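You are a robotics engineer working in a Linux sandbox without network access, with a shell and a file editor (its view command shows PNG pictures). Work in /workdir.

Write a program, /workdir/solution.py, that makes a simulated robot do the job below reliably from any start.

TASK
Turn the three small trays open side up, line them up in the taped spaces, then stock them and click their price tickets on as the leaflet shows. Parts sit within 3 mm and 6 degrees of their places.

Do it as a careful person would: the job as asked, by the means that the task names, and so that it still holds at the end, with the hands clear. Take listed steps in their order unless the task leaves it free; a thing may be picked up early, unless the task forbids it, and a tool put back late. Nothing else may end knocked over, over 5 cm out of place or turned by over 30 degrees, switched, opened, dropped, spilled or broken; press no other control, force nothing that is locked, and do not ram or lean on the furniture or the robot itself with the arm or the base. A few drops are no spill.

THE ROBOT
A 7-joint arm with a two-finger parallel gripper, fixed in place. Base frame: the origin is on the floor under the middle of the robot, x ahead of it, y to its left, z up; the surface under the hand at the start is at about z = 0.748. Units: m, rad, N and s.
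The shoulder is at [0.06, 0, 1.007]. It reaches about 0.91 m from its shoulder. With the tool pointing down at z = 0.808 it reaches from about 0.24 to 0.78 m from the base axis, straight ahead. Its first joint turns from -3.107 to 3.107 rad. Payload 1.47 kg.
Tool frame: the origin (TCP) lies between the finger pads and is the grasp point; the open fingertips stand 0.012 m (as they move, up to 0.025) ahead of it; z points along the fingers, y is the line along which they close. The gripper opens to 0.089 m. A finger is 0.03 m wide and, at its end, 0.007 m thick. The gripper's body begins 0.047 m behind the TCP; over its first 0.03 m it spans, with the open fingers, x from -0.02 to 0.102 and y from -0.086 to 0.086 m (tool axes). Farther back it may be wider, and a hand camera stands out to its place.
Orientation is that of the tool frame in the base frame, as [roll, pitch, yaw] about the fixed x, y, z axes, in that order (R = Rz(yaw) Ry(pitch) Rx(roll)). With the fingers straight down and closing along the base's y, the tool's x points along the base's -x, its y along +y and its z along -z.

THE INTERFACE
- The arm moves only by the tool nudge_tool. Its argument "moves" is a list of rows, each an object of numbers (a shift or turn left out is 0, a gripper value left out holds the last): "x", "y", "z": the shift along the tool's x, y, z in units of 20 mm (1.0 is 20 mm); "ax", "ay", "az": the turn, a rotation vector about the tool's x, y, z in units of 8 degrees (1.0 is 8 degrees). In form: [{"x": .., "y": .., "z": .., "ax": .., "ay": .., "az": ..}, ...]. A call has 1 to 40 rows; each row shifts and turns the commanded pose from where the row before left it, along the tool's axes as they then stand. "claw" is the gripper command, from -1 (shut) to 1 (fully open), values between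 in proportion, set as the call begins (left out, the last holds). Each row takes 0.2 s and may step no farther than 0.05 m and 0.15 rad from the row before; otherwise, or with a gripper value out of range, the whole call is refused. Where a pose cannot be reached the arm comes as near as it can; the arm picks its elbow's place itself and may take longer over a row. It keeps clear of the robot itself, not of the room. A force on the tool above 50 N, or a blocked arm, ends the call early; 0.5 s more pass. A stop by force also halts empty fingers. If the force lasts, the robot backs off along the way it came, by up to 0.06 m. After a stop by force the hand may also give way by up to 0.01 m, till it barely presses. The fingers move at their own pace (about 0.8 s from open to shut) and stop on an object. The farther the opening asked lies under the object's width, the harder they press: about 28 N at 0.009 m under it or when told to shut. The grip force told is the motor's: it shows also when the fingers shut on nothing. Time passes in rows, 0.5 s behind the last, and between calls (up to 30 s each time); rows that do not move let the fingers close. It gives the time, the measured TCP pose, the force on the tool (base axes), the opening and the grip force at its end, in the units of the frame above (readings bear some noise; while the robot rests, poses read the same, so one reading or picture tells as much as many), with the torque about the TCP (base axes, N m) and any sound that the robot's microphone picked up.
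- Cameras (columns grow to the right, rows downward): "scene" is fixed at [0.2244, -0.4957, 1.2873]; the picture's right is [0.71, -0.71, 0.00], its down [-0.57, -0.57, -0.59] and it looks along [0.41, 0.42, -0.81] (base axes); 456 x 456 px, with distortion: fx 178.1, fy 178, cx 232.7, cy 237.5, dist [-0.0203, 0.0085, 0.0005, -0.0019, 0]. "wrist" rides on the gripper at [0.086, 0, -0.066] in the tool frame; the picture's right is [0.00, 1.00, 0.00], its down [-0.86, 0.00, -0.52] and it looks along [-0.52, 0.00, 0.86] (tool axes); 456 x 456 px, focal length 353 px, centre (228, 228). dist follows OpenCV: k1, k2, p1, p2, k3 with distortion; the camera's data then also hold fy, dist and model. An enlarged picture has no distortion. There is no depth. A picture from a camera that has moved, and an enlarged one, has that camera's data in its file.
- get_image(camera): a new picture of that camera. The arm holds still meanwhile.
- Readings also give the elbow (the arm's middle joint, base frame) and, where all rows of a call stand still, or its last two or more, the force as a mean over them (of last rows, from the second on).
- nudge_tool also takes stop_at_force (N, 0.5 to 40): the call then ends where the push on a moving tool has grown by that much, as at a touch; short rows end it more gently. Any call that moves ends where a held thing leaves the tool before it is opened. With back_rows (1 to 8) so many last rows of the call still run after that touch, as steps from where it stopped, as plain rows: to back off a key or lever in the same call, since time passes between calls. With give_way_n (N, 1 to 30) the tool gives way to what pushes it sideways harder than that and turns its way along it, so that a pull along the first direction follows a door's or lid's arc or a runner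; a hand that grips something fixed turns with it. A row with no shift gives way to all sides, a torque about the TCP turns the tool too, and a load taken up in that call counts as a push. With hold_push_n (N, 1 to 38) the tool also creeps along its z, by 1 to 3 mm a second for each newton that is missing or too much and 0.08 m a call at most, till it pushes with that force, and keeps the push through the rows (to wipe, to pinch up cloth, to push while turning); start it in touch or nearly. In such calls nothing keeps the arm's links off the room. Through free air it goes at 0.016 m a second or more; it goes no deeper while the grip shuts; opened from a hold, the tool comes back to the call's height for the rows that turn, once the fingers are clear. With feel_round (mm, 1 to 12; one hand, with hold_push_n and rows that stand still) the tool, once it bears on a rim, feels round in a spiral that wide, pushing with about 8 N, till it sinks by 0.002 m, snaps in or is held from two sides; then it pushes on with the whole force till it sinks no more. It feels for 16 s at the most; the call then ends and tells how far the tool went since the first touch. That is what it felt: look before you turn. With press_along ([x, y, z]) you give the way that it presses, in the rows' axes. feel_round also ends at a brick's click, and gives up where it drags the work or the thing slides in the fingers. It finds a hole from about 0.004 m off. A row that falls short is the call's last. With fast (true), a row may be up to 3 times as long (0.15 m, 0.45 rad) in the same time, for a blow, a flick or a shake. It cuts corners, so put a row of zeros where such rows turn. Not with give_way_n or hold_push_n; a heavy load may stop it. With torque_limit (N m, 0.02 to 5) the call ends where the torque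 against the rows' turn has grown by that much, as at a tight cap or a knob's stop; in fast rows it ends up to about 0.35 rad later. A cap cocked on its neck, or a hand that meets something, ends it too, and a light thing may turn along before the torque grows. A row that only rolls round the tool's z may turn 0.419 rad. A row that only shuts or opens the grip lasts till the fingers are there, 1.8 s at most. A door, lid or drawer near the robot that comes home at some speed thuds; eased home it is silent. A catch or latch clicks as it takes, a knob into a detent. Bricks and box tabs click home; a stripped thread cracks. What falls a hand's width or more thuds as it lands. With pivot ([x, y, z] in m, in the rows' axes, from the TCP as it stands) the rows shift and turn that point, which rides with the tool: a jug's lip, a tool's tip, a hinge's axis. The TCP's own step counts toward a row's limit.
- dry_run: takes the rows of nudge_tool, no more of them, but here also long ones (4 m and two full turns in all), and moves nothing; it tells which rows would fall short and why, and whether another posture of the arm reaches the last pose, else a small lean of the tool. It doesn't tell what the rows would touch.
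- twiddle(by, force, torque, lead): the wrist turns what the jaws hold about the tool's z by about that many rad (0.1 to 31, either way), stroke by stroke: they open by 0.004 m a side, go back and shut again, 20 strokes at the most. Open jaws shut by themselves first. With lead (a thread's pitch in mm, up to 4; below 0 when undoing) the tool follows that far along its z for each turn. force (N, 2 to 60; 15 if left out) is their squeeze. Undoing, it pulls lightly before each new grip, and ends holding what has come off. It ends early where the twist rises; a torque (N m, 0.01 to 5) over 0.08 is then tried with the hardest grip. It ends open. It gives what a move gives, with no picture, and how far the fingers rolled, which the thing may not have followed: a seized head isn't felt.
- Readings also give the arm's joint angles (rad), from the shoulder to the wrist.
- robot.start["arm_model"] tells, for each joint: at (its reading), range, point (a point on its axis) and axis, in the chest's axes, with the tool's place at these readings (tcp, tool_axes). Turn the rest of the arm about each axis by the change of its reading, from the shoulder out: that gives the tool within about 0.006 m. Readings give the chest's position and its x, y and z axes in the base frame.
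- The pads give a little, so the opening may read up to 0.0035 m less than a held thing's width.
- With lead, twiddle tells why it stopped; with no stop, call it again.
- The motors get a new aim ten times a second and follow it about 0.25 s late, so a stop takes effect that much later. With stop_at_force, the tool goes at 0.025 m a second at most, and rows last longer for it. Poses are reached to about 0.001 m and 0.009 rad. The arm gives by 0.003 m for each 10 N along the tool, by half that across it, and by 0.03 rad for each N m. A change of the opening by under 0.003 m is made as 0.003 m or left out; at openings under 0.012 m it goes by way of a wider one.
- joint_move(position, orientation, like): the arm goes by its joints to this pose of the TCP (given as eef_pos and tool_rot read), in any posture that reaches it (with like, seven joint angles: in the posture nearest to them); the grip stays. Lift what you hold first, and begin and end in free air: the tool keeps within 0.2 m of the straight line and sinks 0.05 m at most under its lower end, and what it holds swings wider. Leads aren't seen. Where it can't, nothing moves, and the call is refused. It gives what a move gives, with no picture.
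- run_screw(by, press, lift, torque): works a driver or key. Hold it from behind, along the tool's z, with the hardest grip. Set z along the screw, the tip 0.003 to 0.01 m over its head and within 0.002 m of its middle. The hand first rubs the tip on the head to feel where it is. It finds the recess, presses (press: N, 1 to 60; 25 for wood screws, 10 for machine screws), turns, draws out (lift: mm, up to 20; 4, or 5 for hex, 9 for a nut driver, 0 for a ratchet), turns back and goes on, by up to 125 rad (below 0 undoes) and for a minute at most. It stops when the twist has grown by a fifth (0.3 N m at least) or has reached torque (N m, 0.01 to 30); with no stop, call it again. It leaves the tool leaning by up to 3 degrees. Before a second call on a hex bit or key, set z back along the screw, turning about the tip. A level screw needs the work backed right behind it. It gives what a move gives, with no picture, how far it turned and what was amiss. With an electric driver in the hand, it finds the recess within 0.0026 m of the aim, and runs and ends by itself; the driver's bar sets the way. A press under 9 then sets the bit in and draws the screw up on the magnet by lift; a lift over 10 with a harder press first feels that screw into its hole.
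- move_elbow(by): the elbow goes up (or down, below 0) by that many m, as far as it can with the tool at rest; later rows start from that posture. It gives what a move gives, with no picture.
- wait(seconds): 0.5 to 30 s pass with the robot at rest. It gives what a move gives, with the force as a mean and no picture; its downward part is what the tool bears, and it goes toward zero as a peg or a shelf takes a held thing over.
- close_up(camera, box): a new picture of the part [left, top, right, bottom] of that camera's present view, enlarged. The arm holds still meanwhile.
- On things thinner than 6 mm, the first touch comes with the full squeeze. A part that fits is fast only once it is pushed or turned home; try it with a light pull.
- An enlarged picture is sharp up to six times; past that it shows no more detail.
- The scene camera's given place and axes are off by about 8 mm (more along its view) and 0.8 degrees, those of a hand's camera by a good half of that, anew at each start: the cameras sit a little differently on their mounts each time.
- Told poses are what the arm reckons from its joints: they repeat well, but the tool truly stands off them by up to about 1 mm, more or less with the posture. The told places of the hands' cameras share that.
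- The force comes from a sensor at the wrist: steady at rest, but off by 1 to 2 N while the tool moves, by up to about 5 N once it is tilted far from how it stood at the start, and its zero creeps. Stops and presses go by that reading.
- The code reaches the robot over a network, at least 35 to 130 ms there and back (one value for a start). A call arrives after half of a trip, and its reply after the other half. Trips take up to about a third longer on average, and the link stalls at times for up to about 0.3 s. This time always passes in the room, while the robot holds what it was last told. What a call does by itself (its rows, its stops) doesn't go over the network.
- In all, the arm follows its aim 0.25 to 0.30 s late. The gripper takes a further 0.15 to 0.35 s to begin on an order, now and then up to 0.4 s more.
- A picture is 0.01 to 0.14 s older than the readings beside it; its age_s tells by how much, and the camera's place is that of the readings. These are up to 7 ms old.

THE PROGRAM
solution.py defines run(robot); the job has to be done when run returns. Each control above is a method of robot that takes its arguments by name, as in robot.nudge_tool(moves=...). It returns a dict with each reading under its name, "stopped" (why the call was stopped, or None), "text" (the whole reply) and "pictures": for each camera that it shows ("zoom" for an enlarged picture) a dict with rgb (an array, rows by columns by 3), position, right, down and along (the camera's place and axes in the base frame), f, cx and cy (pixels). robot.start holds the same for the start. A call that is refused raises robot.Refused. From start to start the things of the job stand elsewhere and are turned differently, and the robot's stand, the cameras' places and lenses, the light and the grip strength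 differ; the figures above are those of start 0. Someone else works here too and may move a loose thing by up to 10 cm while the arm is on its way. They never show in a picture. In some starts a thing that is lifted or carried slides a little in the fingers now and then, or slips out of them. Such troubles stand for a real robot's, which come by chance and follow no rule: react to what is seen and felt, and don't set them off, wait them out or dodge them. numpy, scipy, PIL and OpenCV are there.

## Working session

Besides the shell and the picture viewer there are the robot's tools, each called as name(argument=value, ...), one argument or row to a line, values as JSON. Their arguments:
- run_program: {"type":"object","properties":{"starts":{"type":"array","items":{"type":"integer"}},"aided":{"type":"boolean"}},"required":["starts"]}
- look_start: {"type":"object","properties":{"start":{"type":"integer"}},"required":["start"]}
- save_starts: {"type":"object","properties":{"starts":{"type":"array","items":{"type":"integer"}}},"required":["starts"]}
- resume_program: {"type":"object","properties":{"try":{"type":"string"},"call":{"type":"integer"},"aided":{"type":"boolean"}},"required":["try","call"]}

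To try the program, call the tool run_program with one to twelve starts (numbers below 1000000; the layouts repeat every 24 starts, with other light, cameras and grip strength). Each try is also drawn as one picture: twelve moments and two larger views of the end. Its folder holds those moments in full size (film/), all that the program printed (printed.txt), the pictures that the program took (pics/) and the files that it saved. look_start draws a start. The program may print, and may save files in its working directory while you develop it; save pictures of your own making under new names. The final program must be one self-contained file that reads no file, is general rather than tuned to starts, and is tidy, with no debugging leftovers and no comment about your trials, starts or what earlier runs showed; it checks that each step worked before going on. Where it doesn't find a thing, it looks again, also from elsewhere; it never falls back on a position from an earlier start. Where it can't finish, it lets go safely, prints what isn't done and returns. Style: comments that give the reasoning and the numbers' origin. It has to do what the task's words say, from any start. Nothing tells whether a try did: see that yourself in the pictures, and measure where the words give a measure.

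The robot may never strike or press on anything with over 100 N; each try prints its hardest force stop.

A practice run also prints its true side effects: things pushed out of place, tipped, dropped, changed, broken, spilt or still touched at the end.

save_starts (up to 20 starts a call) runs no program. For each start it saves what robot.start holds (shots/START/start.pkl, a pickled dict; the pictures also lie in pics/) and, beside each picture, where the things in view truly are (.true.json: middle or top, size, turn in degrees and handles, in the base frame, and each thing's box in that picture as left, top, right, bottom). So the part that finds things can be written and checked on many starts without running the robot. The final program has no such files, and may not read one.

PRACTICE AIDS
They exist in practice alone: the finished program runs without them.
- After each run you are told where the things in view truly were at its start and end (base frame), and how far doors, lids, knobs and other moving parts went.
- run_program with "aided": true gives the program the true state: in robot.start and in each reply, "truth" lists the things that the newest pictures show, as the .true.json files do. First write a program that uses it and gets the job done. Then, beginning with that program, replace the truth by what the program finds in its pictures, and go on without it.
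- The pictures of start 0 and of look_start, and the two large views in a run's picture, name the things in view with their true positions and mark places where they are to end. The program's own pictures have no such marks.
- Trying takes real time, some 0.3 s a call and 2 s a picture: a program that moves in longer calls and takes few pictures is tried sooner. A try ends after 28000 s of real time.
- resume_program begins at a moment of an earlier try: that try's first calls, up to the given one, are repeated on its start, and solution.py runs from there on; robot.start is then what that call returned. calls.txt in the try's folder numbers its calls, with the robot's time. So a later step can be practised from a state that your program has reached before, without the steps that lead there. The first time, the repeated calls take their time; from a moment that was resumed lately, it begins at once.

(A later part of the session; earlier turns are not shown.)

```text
[659 t1032 cpu55] seen green up [-0.2 -0.4] 0.14 1.0
[659 t1032 cpu55] stock green [(array([ 0.6, -0. ]), 0.0, 1.0), (array([ 0.1, -0.6]), 0.2, 0.98), (array([-0., -0.]), 0.0, 0.99)]
[659 t1032 cpu55] STEP check the yellow cartons and their tray
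[661 t1035 cpu55] seen yellow up [0.6 0.1] -0.11 1.0
[661 t1035 cpu55] stock yellow [(array([-0.5,  0.5]), 0.2, 1.0), (array([ 0.1, -0.1]), 0.1, 0.99), (array([-0.8,  0.3]), 0.2, 1.0)]
[661 t1035 cpu55] STEP check the blue cartons and their tray
[663 t1037 cpu56] seen blue up [-0.1 -0.2] 0.27 1.0
[663 t1037 cpu56] stock blue [(array([0.3, 0.6]), 0.1, 1.0), (array([0.1, 0. ]), 0.1, 0.99), (array([-0.5,  0.2]), 0.1, 0.99)]
All done.

start 8: the program ran to its end; ended at 992 s after 625 calls; force stops 0; side effects: none; picture: runs/042_start8/film.png
truly, at the start (base frame, m): 
truly, at the end (base frame, m): small basket tray middle [0.4, 0.334, 0.786], turned -90.0 degrees; small basket tray middle [0.401, 0.094, 0.786], turned -90.0 degrees; small basket tray middle [0.4, -0.144, 0.786], turned -90.0 degrees; dish bar pack middle [0.4, 0.276, 0.779], turned 0.0 degrees; dish bar pack middle [0.4, 0.391, 0.779], turned 0.0 degrees; dish bar pack middle [0.4, 0.334, 0.779], turned 0.0 degrees; scrub pad pack middle [0.399, 0.153, 0.786], turned 0.0 degrees; scrub pad pack middle [0.401, 0.037, 0.786], turned 0.0 degrees; scrub pad pack middle [0.401, 0.095, 0.786], turned 0.0 degrees; laundry bar pack middle [0.4, -0.2, 0.782], turned 0.0 degrees; laundry bar pack middle [0.401, -0.085, 0.782], turned 0.0 degrees; laundry bar pack middle [0.401, -0.142, 0.782], turned 0.0 degrees; price ticket middle [0.275, 0.333, 0.781], turned -90.0 degrees; price ticket middle [0.275, 0.095, 0.781], turned -90.0 degrees; price ticket middle [0.275, -0.143, 0.781], turned -90.0 degrees
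5.1 790.2] err [0.  0.  0.1] F [ 0.6 -0.2  0.3] gap 3.9
[572 t923 cpu63] ticket yellow up [1.0, 0.34527687296416937, 0.3737024221453287] [-125.3    0.1    0. ] -179.89 [ 0.1 -0.1]
[572 t923 cpu63] STEP click the blue ticket on
[580 t933 cpu63] ticket blue up [1.0, 0.2857142857142857, 0.31596091205211724] [ 173.3 -297.9  -16. ] 65.16 [-0.   0.1]
[580 t933 cpu63] MOVE ticket blue up -> up cost 2.7 grip 0 tilt 0.0 0.0 open 28.0 28.0 rooms 1.14 1.56 from [ 173.3 -297.9  -16. ] to [-124.3 -238.     0. ]
[583 t938 cpu63] hover 0.99 1.0 0.94 [-0.1 -0.1] 0.04
[586 t944 cpu63] shut tool [ 573.4 -203.3  774.1] err [ 0.1 -0.2 -0.2] F [0.5 0.  1. ] gap 3.9
[588 t947 cpu63] lifted tool [ 573.1 -203.   859. ] err [-0.2  0.1 -0.3] F [ 0.1 -0.2  0.7] gap 3.9
[591 t952 cpu63] press [ 0.2 -0.4  5.9] [-0.4 -0.6  1.1] None
[592 t953 cpu63] press [ 0.1 -0.5  5.1] [-1.4 -0.4  2.4] None
[593 t954 cpu63] press [-0.5 -0.2  2.6] [0.2 0.  0.9] None
[594 t955 cpu63] press [-0.4 -0.1  1.8] [ 0.  -0.3  0.6] None
[595 t956 cpu63] press [-0.5 -0.2  1. ] [-0.6  0.3  2.2] None
[596 t956 cpu63] press [-0.5 -0.2  0.9] [-2.   1.2  7. ] None
[597 t957 cpu63] press [-0.5 -0.3  0.9] [-3.7  2.2 12.9] None
[598 t958 cpu63] press [-0.4 -0.3  0.8] [-5.   3.2 15.6] None
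[599 t959 cpu63] press [-0.4 -0.3  0.7] [-5.9  3.  20.5] None
[600 t960 cpu63] press [-0.4 -0.3  0.7] [-5.9  2.2 22. ] None
[601 t961 cpu63] SOUND ['snap']
[601 t961 cpu63] press [-1.   0.1 -0.2] [-6.   3.9 24.7] snap
[603 t963 cpu63] pull [-1.1  0.1 -0.2] [0. 0. 0.] [ 2.8 -2.3 -7.6] None
[604 t964 cpu63] put tool [ 274.8 -143.   790.1] err [0.1 0.  0. ] F [ 0.1 -0.2  0.6] gap 3.9
[619 t985 cpu64] ticket blue up [0.9928825622775801, 0.44244604316546765, 0.3942652329749104] [-124.8 -237.6    0. ] -179.87 [ 0.  -0.1]
[619 t985 cpu64] STEP check the green cartons and their tray
[621 t988 cpu64] seen green up [-0.   0.9] 0.22 0.95
[621 t988 cpu64] stock green [(array([0.2, 0.1]), 0.2, 1.0), (array([-0.1, -0.5]), 0.0, 0.97), (array([0. , 0.9]), 0.1, 0.98)]
[621 t988 cpu64] STEP check the yellow cartons and their tray
[623 t990 cpu65] seen yellow up [-0.  -1.5] 0.37 0.96
[623 t990 cpu65] stock yellow [(array([0.4, 0.2]), 0.1, 1.0), (array([-0.9,  0.3]), 0.2, 1.0), (array([0.3, 0.9]), 0.0, 0.97)]
[623 t990 cpu65] STEP check the blue cartons and their tray
[625 t992 cpu65] seen blue up [ 0.1 -0.3] 0.08 0.98
[625 t992 cpu65] stock blue [(array([0.4, 1.3]), 0.0, 0.99), (array([0.5, 0.3]), 0.1, 0.98), (array([-0.1,  1.3]), 0.0, 0.99)]
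All done.

start 9: the program ran to its end; ended at 1054 s after 683 calls; force stops 0; side effects: none; picture: runs/042_start9/film.png
truly, at the start (base frame, m): 
truly, at the end (base frame, m): small basket tray middle [0.4, 0.132, 0.786], turned -90.0 degrees; small basket tray middle [0.4, -0.106, 0.786], turned -90.0 degrees; small basket tray middle [0.399, -0.342, 0.786], turned -90.0 degrees; dish bar pack middle [0.4, 0.133, 0.779], turned 0.0 degrees; dish bar pack middle [0.4, 0.192, 0.779], turned 0.0 degrees; dish bar pack middle [0.4, 0.076, 0.779], turned 0.0 degrees; scrub pad pack middle [0.4, -0.047, 0.786], turned 0.0 degrees; scrub pad pack middle [0.4, -0.105, 0.786], turned 0.0 degrees; scrub pad pack middle [0.4, -0.163, 0.786], turned 0.0 degrees; laundry bar pack middle [0.399, -0.4, 0.782], turned 180.0 degrees; laundry bar pack middle [0.4, -0.284, 0.782], turned 180.0 degrees; laundry bar pack middle [0.399, -0.343, 0.782], turned 0.0 degrees; price ticket middle [0.275, 0.133, 0.781], turned -90.0 degrees; price ticket middle [0.275, -0.343, 0.781], turned -90.0 degrees
3] None
[627 t980 cpu69] press [-0.   0.1  1.6] [-0.5 -0.3 -0.3] None
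[628 t981 cpu69] press [ 0.1 -0.1  1.3] [-0.2  0.2  1.5] None
[629 t982 cpu69] press [ 0.1 -0.2  1.3] [-1.6  2.2  7.3] None
[630 t983 cpu69] press [ 0.1 -0.3  1.2] [-1.9  1.4  8.8] None
[631 t984 cpu69] press [-0.  -0.4  1.2] [-1.2  3.2 12.5] None
[632 t984 cpu69] press [-0.  -0.4  1.2] [-1.6  2.5 14.3] None
[633 t985 cpu69] press [-0.  -0.4  1.1] [-2.1  3.3 16.4] None
[634 t986 cpu69] press [-0.  -0.6  0.8] [-3.2  5.2 21.2] None
[635 t987 cpu69] SOUND ['snap']
[635 t987 cpu69] press [-0.4 -0.1 -0. ] [-3.4  4.1 21.2] snap
[637 t989 cpu69] pull [-0.4 -0.1 -0. ] [0.  0.  0.1] [ 1.9 -2.9 -6.6] None
[638 t990 cpu69] put tool [ 275.  -342.3  790.6] err [0.  0.  0.1] F [ 0.1  0.1 -0.1] gap 4.1
[650 t1005 cpu69] ticket blue up [0.9591836734693877, 0.3248407643312102, 0.38869257950530034] [-125.3 -238.2    0. ] 179.85 [-0. -0.]
[650 t1005 cpu69] STEP check the green cartons and their tray
[652 t1007 cpu70] seen green up [-0.1 -1. ] -0.03 1.0
[652 t1007 cpu70] stock green [(array([ 0. , -0.2]), 0.0, 1.0), (array([-0.2,  0.7]), 0.2, 0.96), (array([-0.5,  0.9]), 0.3, 0.98)]
[652 t1007 cpu70] STEP check the yellow cartons and their tray
[655 t1012 cpu70] seen yellow up [-0.5 -0.8] -0.29 1.0
[655 t1012 cpu70] stock yellow [(array([0.7, 0.4]), 0.0, 1.0), (array([0.1, 0.3]), 0.0, 1.0), (array([0.4, 0.3]), 0.0, 0.99)]
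[655 t1012 cpu70] STEP check the blue cartons and their tray
[657 t1013 cpu70] seen blue up [-1.   0.4] -0.34 1.0
[657 t1013 cpu70] stock blue [(array([ 0.2, -0.7]), 0.2, 1.0), (array([-0.2, -0. ]), 0.1, 0.99), (array([1.4, 0.8]), 0.1, 0.98)]
[657 t1013 cpu71] MOVE carton blue up -> up cost 7.77 grip 4.0 tilt 0.0 0.0 open 53.0 53.0 rooms 2.13 1.65 from [   0.7 -295.     3. ] to [  -0.7 -295.8    3. ]
[660 t1018 cpu71] hover 0.91 1.0 0.65 [0.6 0.3] 0.1
[663 t1025 cpu71] shut tool [ 400.5 -398.9  822.1] err [ 0.1  0.4 -0.4] F [-0.2  0.1  0.1] gap 39.9
[664 t1027 cpu71] put tool [ 398.8 -399.4  822.3] err [-0.2  0.7 -0.7] F [-0.2  0.2 -0.5] gap 39.9
[670 t1035 cpu71] seen blue up [-1.6  0.8] -0.32 1.0
[676 t1045 cpu72] pinched tool [ 478.4 -342.   804.4] err [-0.1 -0.  -0.8] F [ 1.3 -0.3 -0.1] gap 3.2
[677 t1046 cpu72] shifted tool [ 478.7 -342.1  804.3] err [-1.4  0.3 -0.9] F [-2.8  1.4  1.6] gap 3.2
[683 t1054 cpu72] seen blue up [-1.5  0.3] -0.46 1.0
[683 t1054 cpu72] stock blue [(array([-0.2, -0.8]), 0.2, 1.0), (array([-0.4, -0.1]), 0.1, 0.97), (array([-0.3,  0.8]), 0.2, 0.98)]
All done.

start 10: the program ran to its end; ended at 1113 s after 696 calls; force stops 0; side effects: none; picture: runs/042_start10/film.png
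truly, at the start (base frame, m): 
truly, at the end (base frame, m): small basket tray middle [0.4, 0.183, 0.786], turned -90.0 degrees; small basket tray middle [0.4, -0.056, 0.786], turned -90.0 degrees; small basket tray middle [0.4, -0.293, 0.786], turned -90.0 degrees; dish bar pack middle [0.4, 0.183, 0.779], turned 0.0 degrees; dish bar pack middle [0.4, 0.241, 0.779], turned 0.0 degrees; scrub pad pack middle [0.399, -0.055, 0.786], turned 0.0 degrees; scrub pad pack middle [0.4, -0.113, 0.786], turned -180.0 degrees; scrub pad pack middle [0.399, 0.004, 0.786], turned -180.0 degrees; laundry bar pack middle [0.4, -0.351, 0.782], turned 0.0 degrees; laundry bar pack middle [0.399, -0.234, 0.782], turned 0.0 degrees; laundry bar pack middle [0.401, -0.293, 0.782], turned 0.0 degrees; price ticket middle [0.275, -0.055, 0.781], turned -90.0 degrees; price ticket middle [0.275, -0.293, 0.781], turned -90.0 degrees
5.3  765.4] err [0. 0. 0.] F [-1.   1.   1.4] gap 69.9
[647 t1048 cpu67] ticket blue up [1.0, 0.3562091503267974, 0.5746753246753247] [-110.8 -509.9  -16. ] 0.18 [ 0.1 -0.2]
[647 t1048 cpu67] MOVE ticket blue up -> up cost 2.41 grip 0 tilt 0.0 0.0 open 28.0 28.0 rooms 1.2 1.21 from [-110.8 -509.9  -16. ] to [-124.3 -238.     0. ]
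[651 t1054 cpu67] hover 0.99 1.0 0.94 [-0.1 -0.2] 0.1
[654 t1060 cpu67] shut tool [ 289.5 -564.4  774.7] err [ 0.3 -0.   0.2] F [0.6 0.  1. ] gap 4.1
[656 t1063 cpu67] lifted tool [ 289.8 -564.6  859.3] err [ 0.6 -0.2 -0.2] F [ 0.7  0.2 -0.2] gap 4.1
[661 t1072 cpu67] press [0.2 0.1 6.3] [ 0.5  0.6 -0.2] None
[662 t1073 cpu67] press [0.2 0.2 4. ] [ 0.3  0.  -0.2] None
[663 t1074 cpu67] press [-0.  -0.2  2.9] [-0.2 -0.4  0. ] None
[664 t1075 cpu67] press [0.1 0.  1.6] [0.1 0.  0.1] None
[665 t1076 cpu67] press [ 0.3 -0.2  1.4] [-0.3  1.1  3.1] None
[666 t1076 cpu67] press [ 0.3 -0.4  1.3] [-1.8  2.7  8. ] None
[667 t1077 cpu67] press [ 0.1 -0.6  1.3] [-2.2  3.4 10.4] None
[668 t1078 cpu67] press [ 0.1 -0.6  1.2] [-2.7  2.7 14.1] None
[669 t1079 cpu67] press [ 0.1 -0.6  1.2] [-3.4  3.5 16.4] None
[670 t1080 cpu67] press [ 0.1 -0.7  1.1] [-3.2  4.8 20.2] None
[671 t1081 cpu67] press [ 0.1 -0.7  1. ] [-3.7  5.6 22.8] None
[672 t1082 cpu67] SOUND ['snap']
[672 t1082 cpu67] press [-0.4 -0.4  0.1] [-3.7  4.  22.6] snap
[674 t1084 cpu67] pull [-0.4 -0.4  0.1] [ 0.  -0.1  0. ] [ 2.2 -1.8 -6.7] None
[675 t1085 cpu67] put tool [ 275.1 -293.   790.6] err [ 0.  -0.1  0. ] F [0.4 0.6 0.1] gap 4.1
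[681 t1092 cpu68] REFUSED [-1.1 -0.5  0.1  2.8  0.3  0.7 -1.8] [-1.2 -0.8  0.1  2.9  0.7  0.6 -1.1]
[689 t1105 cpu68] ticket blue up [1.0, 0.41946308724832215, 0.4109090909090909] [-124.8 -238.4    0. ] -179.94 [0.1 0. ]
[689 t1105 cpu68] STEP check the green cartons and their tray
[691 t1107 cpu68] seen green up [ 0.8 -0.3] 0.17 1.0
[691 t1107 cpu68] stock green [(array([-0.2,  0.5]), 0.5, 1.0), (array([-0.1,  0.4]), 0.0, 0.99), (array([-0.3,  0.7]), 0.1, 0.97)]
[691 t1107 cpu68] STEP check the yellow cartons and their tray
[694 t1111 cpu69] seen yellow up [-0.3 -0.5] 0.23 0.99
[694 t1111 cpu69] stock yellow [(array([-0.6,  0.6]), 0.1, 1.0), (array([-0.2,  0.7]), 0.0, 1.0), (array([0.8, 0.8]), 0.1, 1.0)]
[694 t1111 cpu69] STEP check the blue cartons and their tray
[696 t1112 cpu69] seen blue up [-0.  -0.2] 0.0 0.98
[696 t1112 cpu69] stock blue [(array([1.3, 0. ]), 0.3, 0.99), (array([-0.4,  0.1]), 0.3, 0.98), (array([0.8, 0.4]), 0.1, 0.99)]
All done.

start 11: the program ran to its end; ended at 1004 s after 665 calls; force stops 0; side effects: none; picture: runs/042_start11/film.png
truly, at the start (base frame, m): 
truly, at the end (base frame, m): small basket tray middle [0.451, 0.233, 0.786], turned -90.0 degrees; small basket tray middle [0.45, -0.004, 0.786], turned -90.0 degrees; small basket tray middle [0.451, -0.242, 0.786], turned -90.0 degrees; dish bar pack middle [0.45, 0.175, 0.779], turned 0.0 degrees; dish bar pack middle [0.451, 0.233, 0.779], turned 0.0 degrees; dish bar pack middle [0.45, 0.291, 0.779], turned 0.0 degrees; scrub pad pack middle [0.45, -0.005, 0.786], turned 0.0 degrees; scrub pad pack middle [0.451, 0.053, 0.786], turned 0.0 degrees; scrub pad pack middle [0.451, -0.063, 0.786], turned 0.0 degrees; laundry bar pack middle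 [0.452, -0.301, 0.782], turned 0.0 degrees; laundry bar pack middle [0.45, -0.185, 0.782], turned -180.0 degrees; laundry bar pack middle [0.452, -0.242, 0.782], turned 0.0 degrees; price ticket middle [0.325, -0.243, 0.781], turned -90.0 degrees
 err [ 0.  -0.1  0.8] F [ 1.1 -0.9 -0.3] gap 69.9
[618 t944 cpu57] ticket blue up [1.0, 0.31596091205211724, 0.35714285714285715] [-109.3 -510.2  -16. ] 30.24 [-0.2  0.1]
[618 t944 cpu57] MOVE ticket blue up -> up cost 2.31 grip 0 tilt 0.0 0.0 open 28.0 28.0 rooms 1.13 1.18 from [-109.3 -510.2  -16. ] to [-124.3 -238.     0. ]
[621 t948 cpu57] hover 1.0 1.0 0.93 [-0.  -0.1] -0.06
[624 t954 cpu57] shut tool [ 341.9 -515.8  773.8] err [0.3 0.  0. ] F [-0.8 -0.3  0.3] gap 4.2
[626 t957 cpu57] lifted tool [ 341.2 -515.6  858.5] err [-0.4  0.2 -0.3] F [-0.5 -0.2 -0.5] gap 4.2
[630 t964 cpu57] press [-0.4  0.2  6.2] [-1.4  0.1  1.2] None
[631 t965 cpu57] press [-0.8  0.7  4. ] [-2.   0.3 -0.2] None
[632 t966 cpu57] press [-0.8  0.4  2.8] [-3.2  1.   0.3] None
[633 t966 cpu57] press [-1.   0.5  1.5] [-3.5  1.2  1.2] None
[634 t967 cpu58] press [-1.1  0.5  1.4] [-2.6  1.1  2.5] None
[635 t968 cpu58] press [-1.1  0.5  1.3] [-4.2  2.7  7.7] None
[636 t969 cpu58] press [-1.1  0.4  1.3] [-4.9  3.3 10. ] None
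[637 t970 cpu58] press [-1.1  0.4  1.3] [-5.3  4.1 14.5] None
[638 t970 cpu58] press [-1.2  0.4  1.2] [-4.3  3.9 15.7] None
[639 t971 cpu58] press [-1.2  0.4  1.2] [-4.3  4.4 19.6] None
[640 t972 cpu58] press [-1.2  0.4  1.1] [-5.   5.2 22.2] None
[641 t973 cpu58] SOUND ['snap']
[641 t973 cpu58] press [-1.6  0.9  0.1] [-5.6  3.4 22.3] snap
[643 t975 cpu58] pull [-1.6  1.   0.1] [0. 0. 0.] [ 0.6 -1.7 -8.3] None
[644 t976 cpu58] put tool [ 324.7 -242.7  789.9] err [ 0.  -0.1  0. ] F [-1.7  0.9 -0.6] gap 4.2
[650 t983 cpu58] REFUSED [-0.8 -0.6  0.1  2.8  0.3  0.7 -1.5] [-0.9 -0.9  0.2  3.   0.5  0.5 -0.7]
[659 t996 cpu58] ticket blue up [0.99644128113879, 0.5162337662337663, 0.3695652173913043] [-125.6 -237.5    0. ] -179.98 [-0.  -0.1]
[659 t996 cpu58] STEP check the green cartons and their tray
[661 t1000 cpu58] seen green up [1.  0.2] -0.15 1.0
[661 t1000 cpu58] stock green [(array([ 1., -0.]), 0.1, 1.0), (array([-0.3, -0.8]), 0.0, 0.97), (array([ 0.4, -0.2]), 0.3, 0.99)]
[661 t1000 cpu58] STEP check the yellow cartons and their tray
[663 t1003 cpu59] seen yellow up [-0.1  0.6] 0.06 0.99
[663 t1003 cpu59] stock yellow [(array([ 0.4, -0. ]), 0.0, 1.0), (array([ 0.8, -0.6]), 0.2, 1.0), (array([ 0.6, -0.2]), 0.3, 1.0)]
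[663 t1003 cpu59] STEP check the blue cartons and their tray
[665 t1004 cpu59] seen blue up [0.8 0.1] 0.01 1.0
[665 t1004 cpu59] stock blue [(array([ 0.4, -0.2]), 0.3, 0.99), (array([-0.8, -1.2]), 0.0, 0.99), (array([ 0.4, -0.4]), 0.3, 1.0)]
All done.

start 12: the program ran to its end; ended at 977 s after 623 calls; force stops 0; side effects: none; picture: runs/042_start12/film.png
truly, at the start (base frame, m): 
truly, at the end (base frame, m): small basket tray middle [0.449, 0.233, 0.786], turned -90.0 degrees; small basket tray middle [0.449, -0.007, 0.786], turned -90.0 degrees; small basket tray middle [0.449, -0.243, 0.786], turned -90.0 degrees; dish bar pack middle [0.448, 0.176, 0.779], turned 0.0 degrees; scrub pad pack middle [0.449, -0.005, 0.786], turned 0.0 degrees; scrub pad pack middle [0.45, -0.063, 0.786], turned 180.0 degrees; scrub pad pack middle [0.448, 0.054, 0.786], turned 0.0 degrees; laundry bar pack middle [0.45, -0.301, 0.782], turned -180.0 degrees; laundry bar pack middle [0.449, -0.185, 0.782], turned 0.0 degrees; laundry bar pack middle [0.45, -0.243, 0.782], turned 0.0 degrees; price ticket middle [0.325, -0.005, 0.781], turned -90.0 degrees; price ticket middle [0.325, -0.243, 0.781], turned -90.0 degrees
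90.   767.8] err [0.1 0.2 1.3] F [-0.3  0.1  0.2] gap 70.0
[580 t924 cpu59] ticket blue up [1.0, 0.32131147540983607, 0.30718954248366015] [ 169.4 -199.7  -16. ] -119.69 [0.  0.1]
[580 t924 cpu59] MOVE ticket blue up -> up cost 2.25 grip 0 tilt 0.0 0.0 open 28.0 28.0 rooms 1.12 1.13 from [ 169.4 -199.7  -16. ] to [-124.3 -238.     0. ]
[583 t928 cpu59] hover 1.0 1.0 0.95 [ 0.2 -0.1] 0.06
[586 t934 cpu59] shut tool [ 618.5 -202.6  774.4] err [0.2 0.7 0.2] F [ 0.3 -0.3 -0.2] gap 4.0
[588 t937 cpu59] lifted tool [ 618.7 -203.2  859.6] err [0.4 0.1 0.4] F [ 0.2  0.  -1.4] gap 4.0
[591 t942 cpu59] press [0.2 0.3 6.5] [-0.2  0.1  0. ] None
[592 t943 cpu59] press [0.1 0.2 5. ] [ 0.4  0.5 -0.1] None
[593 t944 cpu59] press [0.4 0.3 3.4] [ 0.  -0.2 -1. ] None
[594 t945 cpu59] press [0.3 0.4 1.8] [-0.1  0.4 -0.6] None
[595 t946 cpu59] press [0.2 0.3 1.3] [-0.4  0.7  2. ] None
[596 t947 cpu59] press [0.3 0.3 1.2] [-1.   1.5  4.8] None
[597 t948 cpu59] press [0.4 0.2 1.1] [-2.6  3.1 10.1] None
[598 t948 cpu59] press [0.3 0.3 1.1] [-1.7  2.3 11.3] None
[599 t949 cpu59] press [0.4 0.3 1.1] [-3.2  3.5 16. ] None
[600 t950 cpu59] press [0.5 0.2 1. ] [-3.8  3.9 18.4] None
[601 t951 cpu59] SOUND ['snap']
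[601 t951 cpu59] press [ 0.1  0.8 -0. ] [-4.2  4.6 22.5] snap
[603 t954 cpu59] pull [0.1 0.8 0.1] [0. 0. 0.] [ 2.8 -2.2 -7.5] None
[604 t954 cpu59] put tool [ 324.9 -241.4  790.3] err [0. 0. 0.] F [ 0.7  0.2 -0.2] gap 4.0
[611 t962 cpu59] REFUSED [-0.4 -0.8 -0.1  2.9 -0.7  0.7  1.2] [-1.  -1.4  0.5  3.   0.3  1.1  0.8]
[613 t965 cpu59] REFUSED [-0.5 -1.3 -0.   3.  -0.4  1.1  1.4] [-1.6 -2.   1.1  3.1  1.4  1.4  0.5]
[617 t970 cpu60] ticket blue up [0.8404255319148937, 0.39144736842105265, 0.38461538461538464] [-125.1 -238.2    0. ] -179.85 [ 0.2 -0.1]
[617 t970 cpu60] STEP check the green cartons and their tray
[619 t972 cpu60] seen green up [-0.1 -0.9] -0.39 0.99
[619 t972 cpu60] stock green [(array([ 0.6, -0.5]), 0.3, 1.0), (array([ 0.4, -0.7]), 0.2, 0.96), (array([-0.2,  0.6]), 0.2, 0.99)]
[619 t972 cpu60] STEP check the yellow cartons and their tray
[621 t974 cpu60] seen yellow up [-0.8 -1.1] -0.02 0.99
[621 t974 cpu60] stock yellow [(array([0. , 0.4]), 0.2, 1.0), (array([-0.7,  0.1]), 0.2, 0.8), (array([0.6, 0.3]), 0.1, 0.99)]
[621 t974 cpu60] STEP check the blue cartons and their tray
[623 t976 cpu61] seen blue up [-0.8  0.3] 0.07 0.9
[623 t976 cpu61] stock blue [(array([0. , 0.3]), 0.0, 1.0), (array([-0.8, -0.5]), 0.2, 0.98), (array([0.7, 0.9]), 0.1, 0.97)]
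All done.
```

```bash
cd /workdir; wc -l src/*.py dev/dbg.py; cat dev/build.sh; cat dev/dbg.py; cat src/a_head.py
```

```text
  236 src/a_head.py
  491 src/b_vision.py
  170 src/c_arm.py
  318 src/d_scene.py
  218 src/e_plan.py
  188 src/f_trays.py
   97 src/g_cartons.py
  196 src/h_tickets.py
   38 src/z_run.py
   60 dev/dbg.py
 2012 total
#!/bin/bash
# usage: build.sh [experiment.py]
cd /workdir; cat src/*.py dev/dbg.py $@ > solution.py; python -c "import ast;ast.parse(open('solution.py').read())"
# development only
import pickle, time, sys, traceback
np.set_printoptions(precision=1, suppress=True, linewidth=200)
T0=time.process_time()
STATE={}
def LOG(*a):
    print(f'[{STATE.get("n",0)} t{STATE.get("t",0):.0f} cpu{time.process_time()-T0:.0f}]',*[round(float(x),2) if isinstance(x,(float,np.floating)) else x for x in a],flush=True)
SHOTS=False
def DBG(scene,tag,half=50):
    a=scene.arm
    LOG(tag,'tool',a.tool[:3,3]*1e3,'err',(a.tool-a.aim)[:3,3]*1e3,'F',a.force,'gap',a.gap*1e3)
    if SHOTS:
        p=SCENECAM; d=a.tool[:3,3]-p['position']; u=p['cx']+p['f']*(d@p['right'])/(d@p['along']); v=p['cy']+p['f']*(d@p['down'])/(d@p['along'])
        u=int(np.clip(u,half,456-half)); v=int(np.clip(v,half,456-half))
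        z=a.robot.close_up(camera='scene',box=[u-half,v-half,u+half,v+half])['pictures']['zoom']
        cv2.imwrite(f'd{STATE["n"]:04d}_{tag}.jpg',z['rgb'][...,::-1])
SCENECAM={}
class Spy:
    def __init__(s,r):
        s.r=r; s.start=r.start; s.Refused=r.Refused
        if 'scene' in r.start.get('pictures',{}): SCENECAM.update({k:np.array(v) for k,v in r.start['pictures']['scene'].items() if k in ('position','right','down','along','f','cx','cy')})
    def __getattr__(s,name):
        f=getattr(s.r,name)
        def g(**k):
            STATE['n']=STATE.get('n',0)+1
            r=f(**k); STATE['t']=r.get('time_s',STATE.get('t',0))
            if r.get('stopped') and 'as much as was asked' not in r['stopped']: LOG('STOPPED',name,r['stopped'][:160])
            snd=[k for k in r if 'sound' in k or 'heard' in k]
            if snd: LOG('SOUND',[r[k] for k in snd])
            return r
        return g
def overlay(v,things,k=2):
    im=cv2.resize(np.clip(v.rgb*(0.6+0.4*v.clear[...,None]),0,255).astype('u1'),None,fx=k,fy=k,interpolation=cv2.INTER_CUBIC)
    for t in things:
        u=v.project(t.place)
        if (t.place-v.eye)@v.frame[:3,2]<0.05 or np.abs(u-228).max()>330: continue
        for w in v.project(t.outline(v)[0])*k: cv2.circle(im,(int(w[0]),int(w[1])),1,(255,0,0),-1)
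        u=u*k; cv2.putText(im,f'{t.kind[:2]}{t.state[0]}{t.quality:.2f}',(int(u[0])-25,int(u[1])),0,.5,(255,0,255),2)
        if t.state=='lying': cv2.line(im,tuple(map(int,u)),tuple(map(int,v.project(t.place+0.03*t.frame[:3,0])*k)),(0,0,0),2)
    return im
_notice=Scene.notice
def notice(self,view):
    before=pickle.dumps([(t.kind,t.colour,t.state,t.frame,t.quality) for t in self.things])
    _notice(self,view)
    cv2.imwrite(f'n{STATE["n"]:04d}.jpg',overlay(view,self.things)[...,::-1],[cv2.IMWRITE_JPEG_QUALITY,80])
    pickle.dump(dict(before=before,things=[(t.kind,t.colour,t.state,t.frame,t.quality) for t in self.things],plate=self.plate,leaflet=self.leaflet,gain=self.gain,mount=self.mount,tool=self.arm.tool,gap=self.arm.gap,q=self.arm.posture),open(f'n{STATE["n"]:04d}.pkl','wb'))
Scene.notice=notice
def restore(robot,d):
    scene=Scene(Arm(Spy(robot))); scene.plate,scene.leaflet,scene.gain,scene.mount=d['plate'],d['leaflet'],d['gain'],d['mount']
    scene.furnish(scene.plate); scene.things=[Thing(*t) for t in d['things']]
    return scene
def SHOW(scene,view,things,tag):
    cv2.imwrite(f's{STATE["n"]:04d}_{tag}.jpg',overlay(view,things)[...,::-1],[cv2.IMWRITE_JPEG_QUALITY,85])
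_run=run
def run(robot): _run(Spy(robot))
def go_on(robot,d,first,clicked=()):
    scene=restore(robot,d); scene.clicked=set(clicked); left=steps(scene)
    while not left[0][0].startswith(first): left.pop(0)
    while left and attempt(scene,*left[0]): left.pop(0)
    print('LEFT',[w for w,_ in left])
"""Sets up the tray display: turns three trays over into their taped spaces, stocks them with
cartons and clicks the price tickets on.

Every step looks with the hand camera, acts, and looks again; it is repeated until the picture
shows it done. Units are m, rad and N, in the robot's base frame unless a comment says otherwise.
"""
from dataclasses import dataclass, replace
from functools import cached_property, lru_cache, partial
from itertools import product

import cv2
import numpy as np
from scipy.ndimage import gaussian_filter1d
from scipy.optimize import least_squares
from scipy.spatial.transform import Rotation

DEG = np.pi / 180
X, Y, Z = np.eye(3)

# The plate. Sizes were measured with the hand camera, the places of the parts on the leaflet's
# "from above" panel. The plate's frame lies on its top, in the middle of the middle space, with x
# away from the shopper (the robot) and y to the left.
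PLATE_TOP = 0.756                   # first guess only: the height is measured with the tape
PLATE_THICK = 0.016
PLATE_HALF = (0.130, 0.440)
PLATE_MIDDLE = -0.014
TAPE_HALF = (0.086, 0.114)          # to the middle of the 5 mm tape
SPACE_PITCH = 0.238
STUD_X = -0.1243
STUD_HEIGHT = 0.008
BENCH_X, BENCH_Y = (-0.190, 0.50), 0.600            # its left end stands against a wall
SPACES = {"green": 1, "yellow": 0, "blue": -1}      # from left to right, as on the leaflet
CARTON_PITCH = 0.058

# The parts and the leaflet, measured with the hand camera.
CARTON = {"green": (0.090, 0.042, 0.040), "yellow": (0.095, 0.040, 0.055),
          "blue": (0.100, 0.040, 0.046)}
TRAY_RIM = (0.0821, 0.1124, 0.0378)                 # half width, half length, corner radius
TRAY_BASE = (0.0717, 0.1014, 0.0275)
TRAY_FILLET = 0.0117
TRAY_HEIGHT = 0.0603                # over the handles, on which a tray stands when upside down
HANDLE = 0.014                      # they rise so far above the rim
TRAY_FLOOR = 0.003
TICKET_LENGTH, TICKET_HEIGHT, CARD = 0.070, 0.049, 0.004
FOOT_WIDTH, FOOT_HEIGHT = 0.020, 0.009
# A lying ticket rests on the edge of its foot and the top of its card.
LYING = np.arctan2((FOOT_WIDTH - CARD) / 2, TICKET_HEIGHT - FOOT_HEIGHT)
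LEAFLET_HALF, LEAFLET_LENGTH, LEAFLET_LEAN = 0.210, 0.300, 28 * DEG

# The hand camera in the tool frame, and how far it looks back from the tool's z.
CAMERA = np.array([0.086, 0.0, -0.066])
CAMERA_TILT = np.arctan2(0.517, 0.856)
OPEN = 0.0887


class Trouble(Exception):
    """A step didn't go as planned. Whoever catches this backs off, looks again and retries."""


# ---------------------------------------------------------------------------------- geometry

def turn(vector):
    return cv2.Rodrigues(np.asarray(vector, float))[0]


def pose(place=(0, 0, 0), axes=None):
    """A frame as a 4 x 4 matrix."""
    T = np.eye(4)
    T[:3, 3] = place
    if axes is not None:
        T[:3, :3] = axes
    return T


def flat(x, y, z, yaw=0.0):
    return pose((x, y, z), turn(Z * yaw))


def spun(vector):
    return pose(axes=turn(vector))


def tool_pose(place, y, z):
    return pose(place, np.column_stack([np.cross(y, z), y, z]))


def shifted(T, by):
    return pose(by) @ T


def inverse(T):
    return pose(-T[:3, 3] @ T[:3, :3], T[:3, :3].T)


def apply(T, points):
    return np.asarray(points) @ T[:3, :3].T + T[:3, 3]


def yaw_of(T):
    return np.arctan2(T[1, 0], T[0, 0])


def heading(yaw):
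    return np.array([np.cos(yaw), np.sin(yaw), 0.0])


def wrap(angle, period=2 * np.pi):
    return (angle + period / 2) % period - period / 2


def twist(A, B):
    """The turn from A to B as a rotation vector in A's axes."""
    return Rotation.from_matrix(A[:3, :3].T @ B[:3, :3]).as_rotvec()


def apart(A, B):
    return np.linalg.norm(A[:3, 3] - B[:3, 3])


def between(A, B, count):
    """So many evenly spaced poses from A to B, both included."""
    way, spin = (B - A)[:3, 3], twist(A, B)
    return np.array([pose(A[:3, 3] + part * way, A[:3, :3] @ turn(part * spin))
                     for part in np.linspace(0, 1, count)])


def off_by(frame, goal):
    """The distance on the level and the angle between two frames; a half turn makes no difference."""
    return np.linalg.norm((frame - goal)[:2, 3]), abs(wrap(yaw_of(frame) - yaw_of(goal), np.pi))


def near(frame, goal, distance, degrees):
    away, angle = off_by(frame, goal)
    return away < distance and angle < degrees * DEG


def facing(frame, goal):
    """The frame, half turned if that brings it nearer to the goal."""
    return frame @ spun(Z * np.pi * (frame[:3, 0] @ goal[:3, 0] < 0))


def unit(v):
    return v / (np.linalg.norm(v, axis=-1, keepdims=True) + 1e-12)


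class Solid:
    """A set of boxes: their frames and half sizes."""
    SIGNS = np.array(list(product((-1, 1), repeat=3)))

    def __init__(self, frames=(), halves=()):
        self.frames, self.halves = np.reshape(frames, (-1, 4, 4)), np.reshape(halves, (-1, 3))

    @staticmethod
    def of(*spans):
        """From pairs of opposite corners."""
        low, high = np.array(spans, float).transpose(1, 0, 2)
        return Solid([pose(middle) for middle in (low + high) / 2], np.abs(high - low) / 2)

    def __add__(self, other):
        return Solid(np.vstack([self.frames, other.frames]), np.vstack([self.halves, other.halves]))

    def moved(self, poses):
        """A copy at a pose, or one at each of several."""
        poses = np.reshape(poses, (-1, 1, 4, 4))
        return Solid(poses @ self.frames, np.tile(self.halves, (len(poses), 1)))

    def corners(self):
        return [apply(T, self.SIGNS * half) for T, half in zip(self.frames, self.halves)]

    def local(self, points):
        """The points in each box's frame."""
        return (points - self.frames[:, None, :3, 3]) @ self.frames[:, :3, :3]

    def hides(self, eye, points):
        """Whether a box stands between the eye and each point."""
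        start = self.local(eye[None])
        way = self.local(points) - start + 1e-12
        ends = np.array([(side * self.halves[:, None] - start) / way for side in (-1, 1)])
        enter, leave = ends.min(0).max(-1), ends.max(0).min(-1)
        return ((enter < leave) & (enter < 1) & (leave > 0)).any(0)

    def spacing(self, other, limit=0.03):
        """The least gap between the two (below zero where they overlap), up to `limit`. For each
        pair of boxes it is the widest gap along any of their 15 separating axes."""
        outside = np.abs(other.local(self.frames[:, :3, 3])) - other.halves[:, None]
        near = np.linalg.norm(np.maximum(outside, 0), axis=2) - np.linalg.norm(self.halves, axis=1)
        j, i = np.nonzero(near < limit)
        if not len(i):
            return limit
        back = self.frames[i, :3, :3].transpose(0, 2, 1)
        R, t = back @ other.frames[j, :3, :3], back @ (other.frames[j] - self.frames[i])[:, :3, 3:]
        a, b, size = self.halves[i][:, :, None], other.halves[j][:, None], np.abs(R)
        u, v = [1, 2, 0], [2, 0, 1]
        edges = (np.abs(t[:, v] * R[:, u] - t[:, u] * R[:, v]) - a[:, u] * size[:, v]
                 - a[:, v] * size[:, u] - b[..., u] * size[..., v] - b[..., v] * size[..., u])
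        edges = np.where(size < 0.999, edges / np.sqrt(np.maximum(1 - R ** 2, 1e-3)), -1)
        mine = np.abs(t) - a - (size * b).sum(2, keepdims=True)
        theirs = np.abs((t * R).sum(1)) - b[:, 0] - (size * a).sum(1)
        gaps = np.max([edges.max((1, 2)), mine.max((1, 2)), theirs.max(1)], axis=0)
        return min(limit, gaps.min())


def fingertip(gap):
    """How far the fingertips stand ahead of the TCP: they swing on links of 55 mm."""
    return np.sqrt(0.055 ** 2 - (gap / 2 - 0.0089) ** 2) - 0.030


@lru_cache(maxsize=None)
def fingers(gap):
    """Both fingers in the tool frame: pad, the rib on its back (felt out on an edge), link and
    knuckle."""
    y, z = gap / 2, fingertip(gap)
    knuckle = 0.057 + 0.33 * gap
    parts = [(0.015, y, y + 0.007, z, z - 0.036), (0.007, y, y + 0.0145, z - 0.008, z - 0.040),
             (0.011, y + 0.004, y + 0.022, z - 0.039, z - 0.048),
             (0.015, y + 0.004, y + 0.034, z - 0.048, z - 0.062),
             (0.015, 0.020, knuckle, z - 0.062, -0.095)]
    return Solid.of(*[((-x, side * y0, z0), (x, side * y1, z1))
                      for side in (-1, 1) for x, y0, y1, z0, z1 in parts])


# The gripper's nose and body, the plug on its back, the camera and its stalk.
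PALM = Solid.of(((-0.020, -0.035, -0.047), (0.020, 0.035, -0.077)),
                ((-0.038, -0.052, -0.077), (0.038, 0.052, -0.150)),
                ((-0.043, -0.043, -0.150), (0.043, 0.043, -0.270)),
                ((-0.062, -0.022, -0.080), (-0.038, 0.022, -0.135)),
                ((0.070, -0.016, -0.054), (0.104, 0.016, -0.070)),
                ((0.070, -0.016, -0.070), (0.114, 0.016, -0.098)),
                ((0.038, -0.008, -0.080), (0.090, 0.008, -0.140)))


@lru_cache(maxsize=None)
def hand(gap):
    return fingers(gap) + PALM
```

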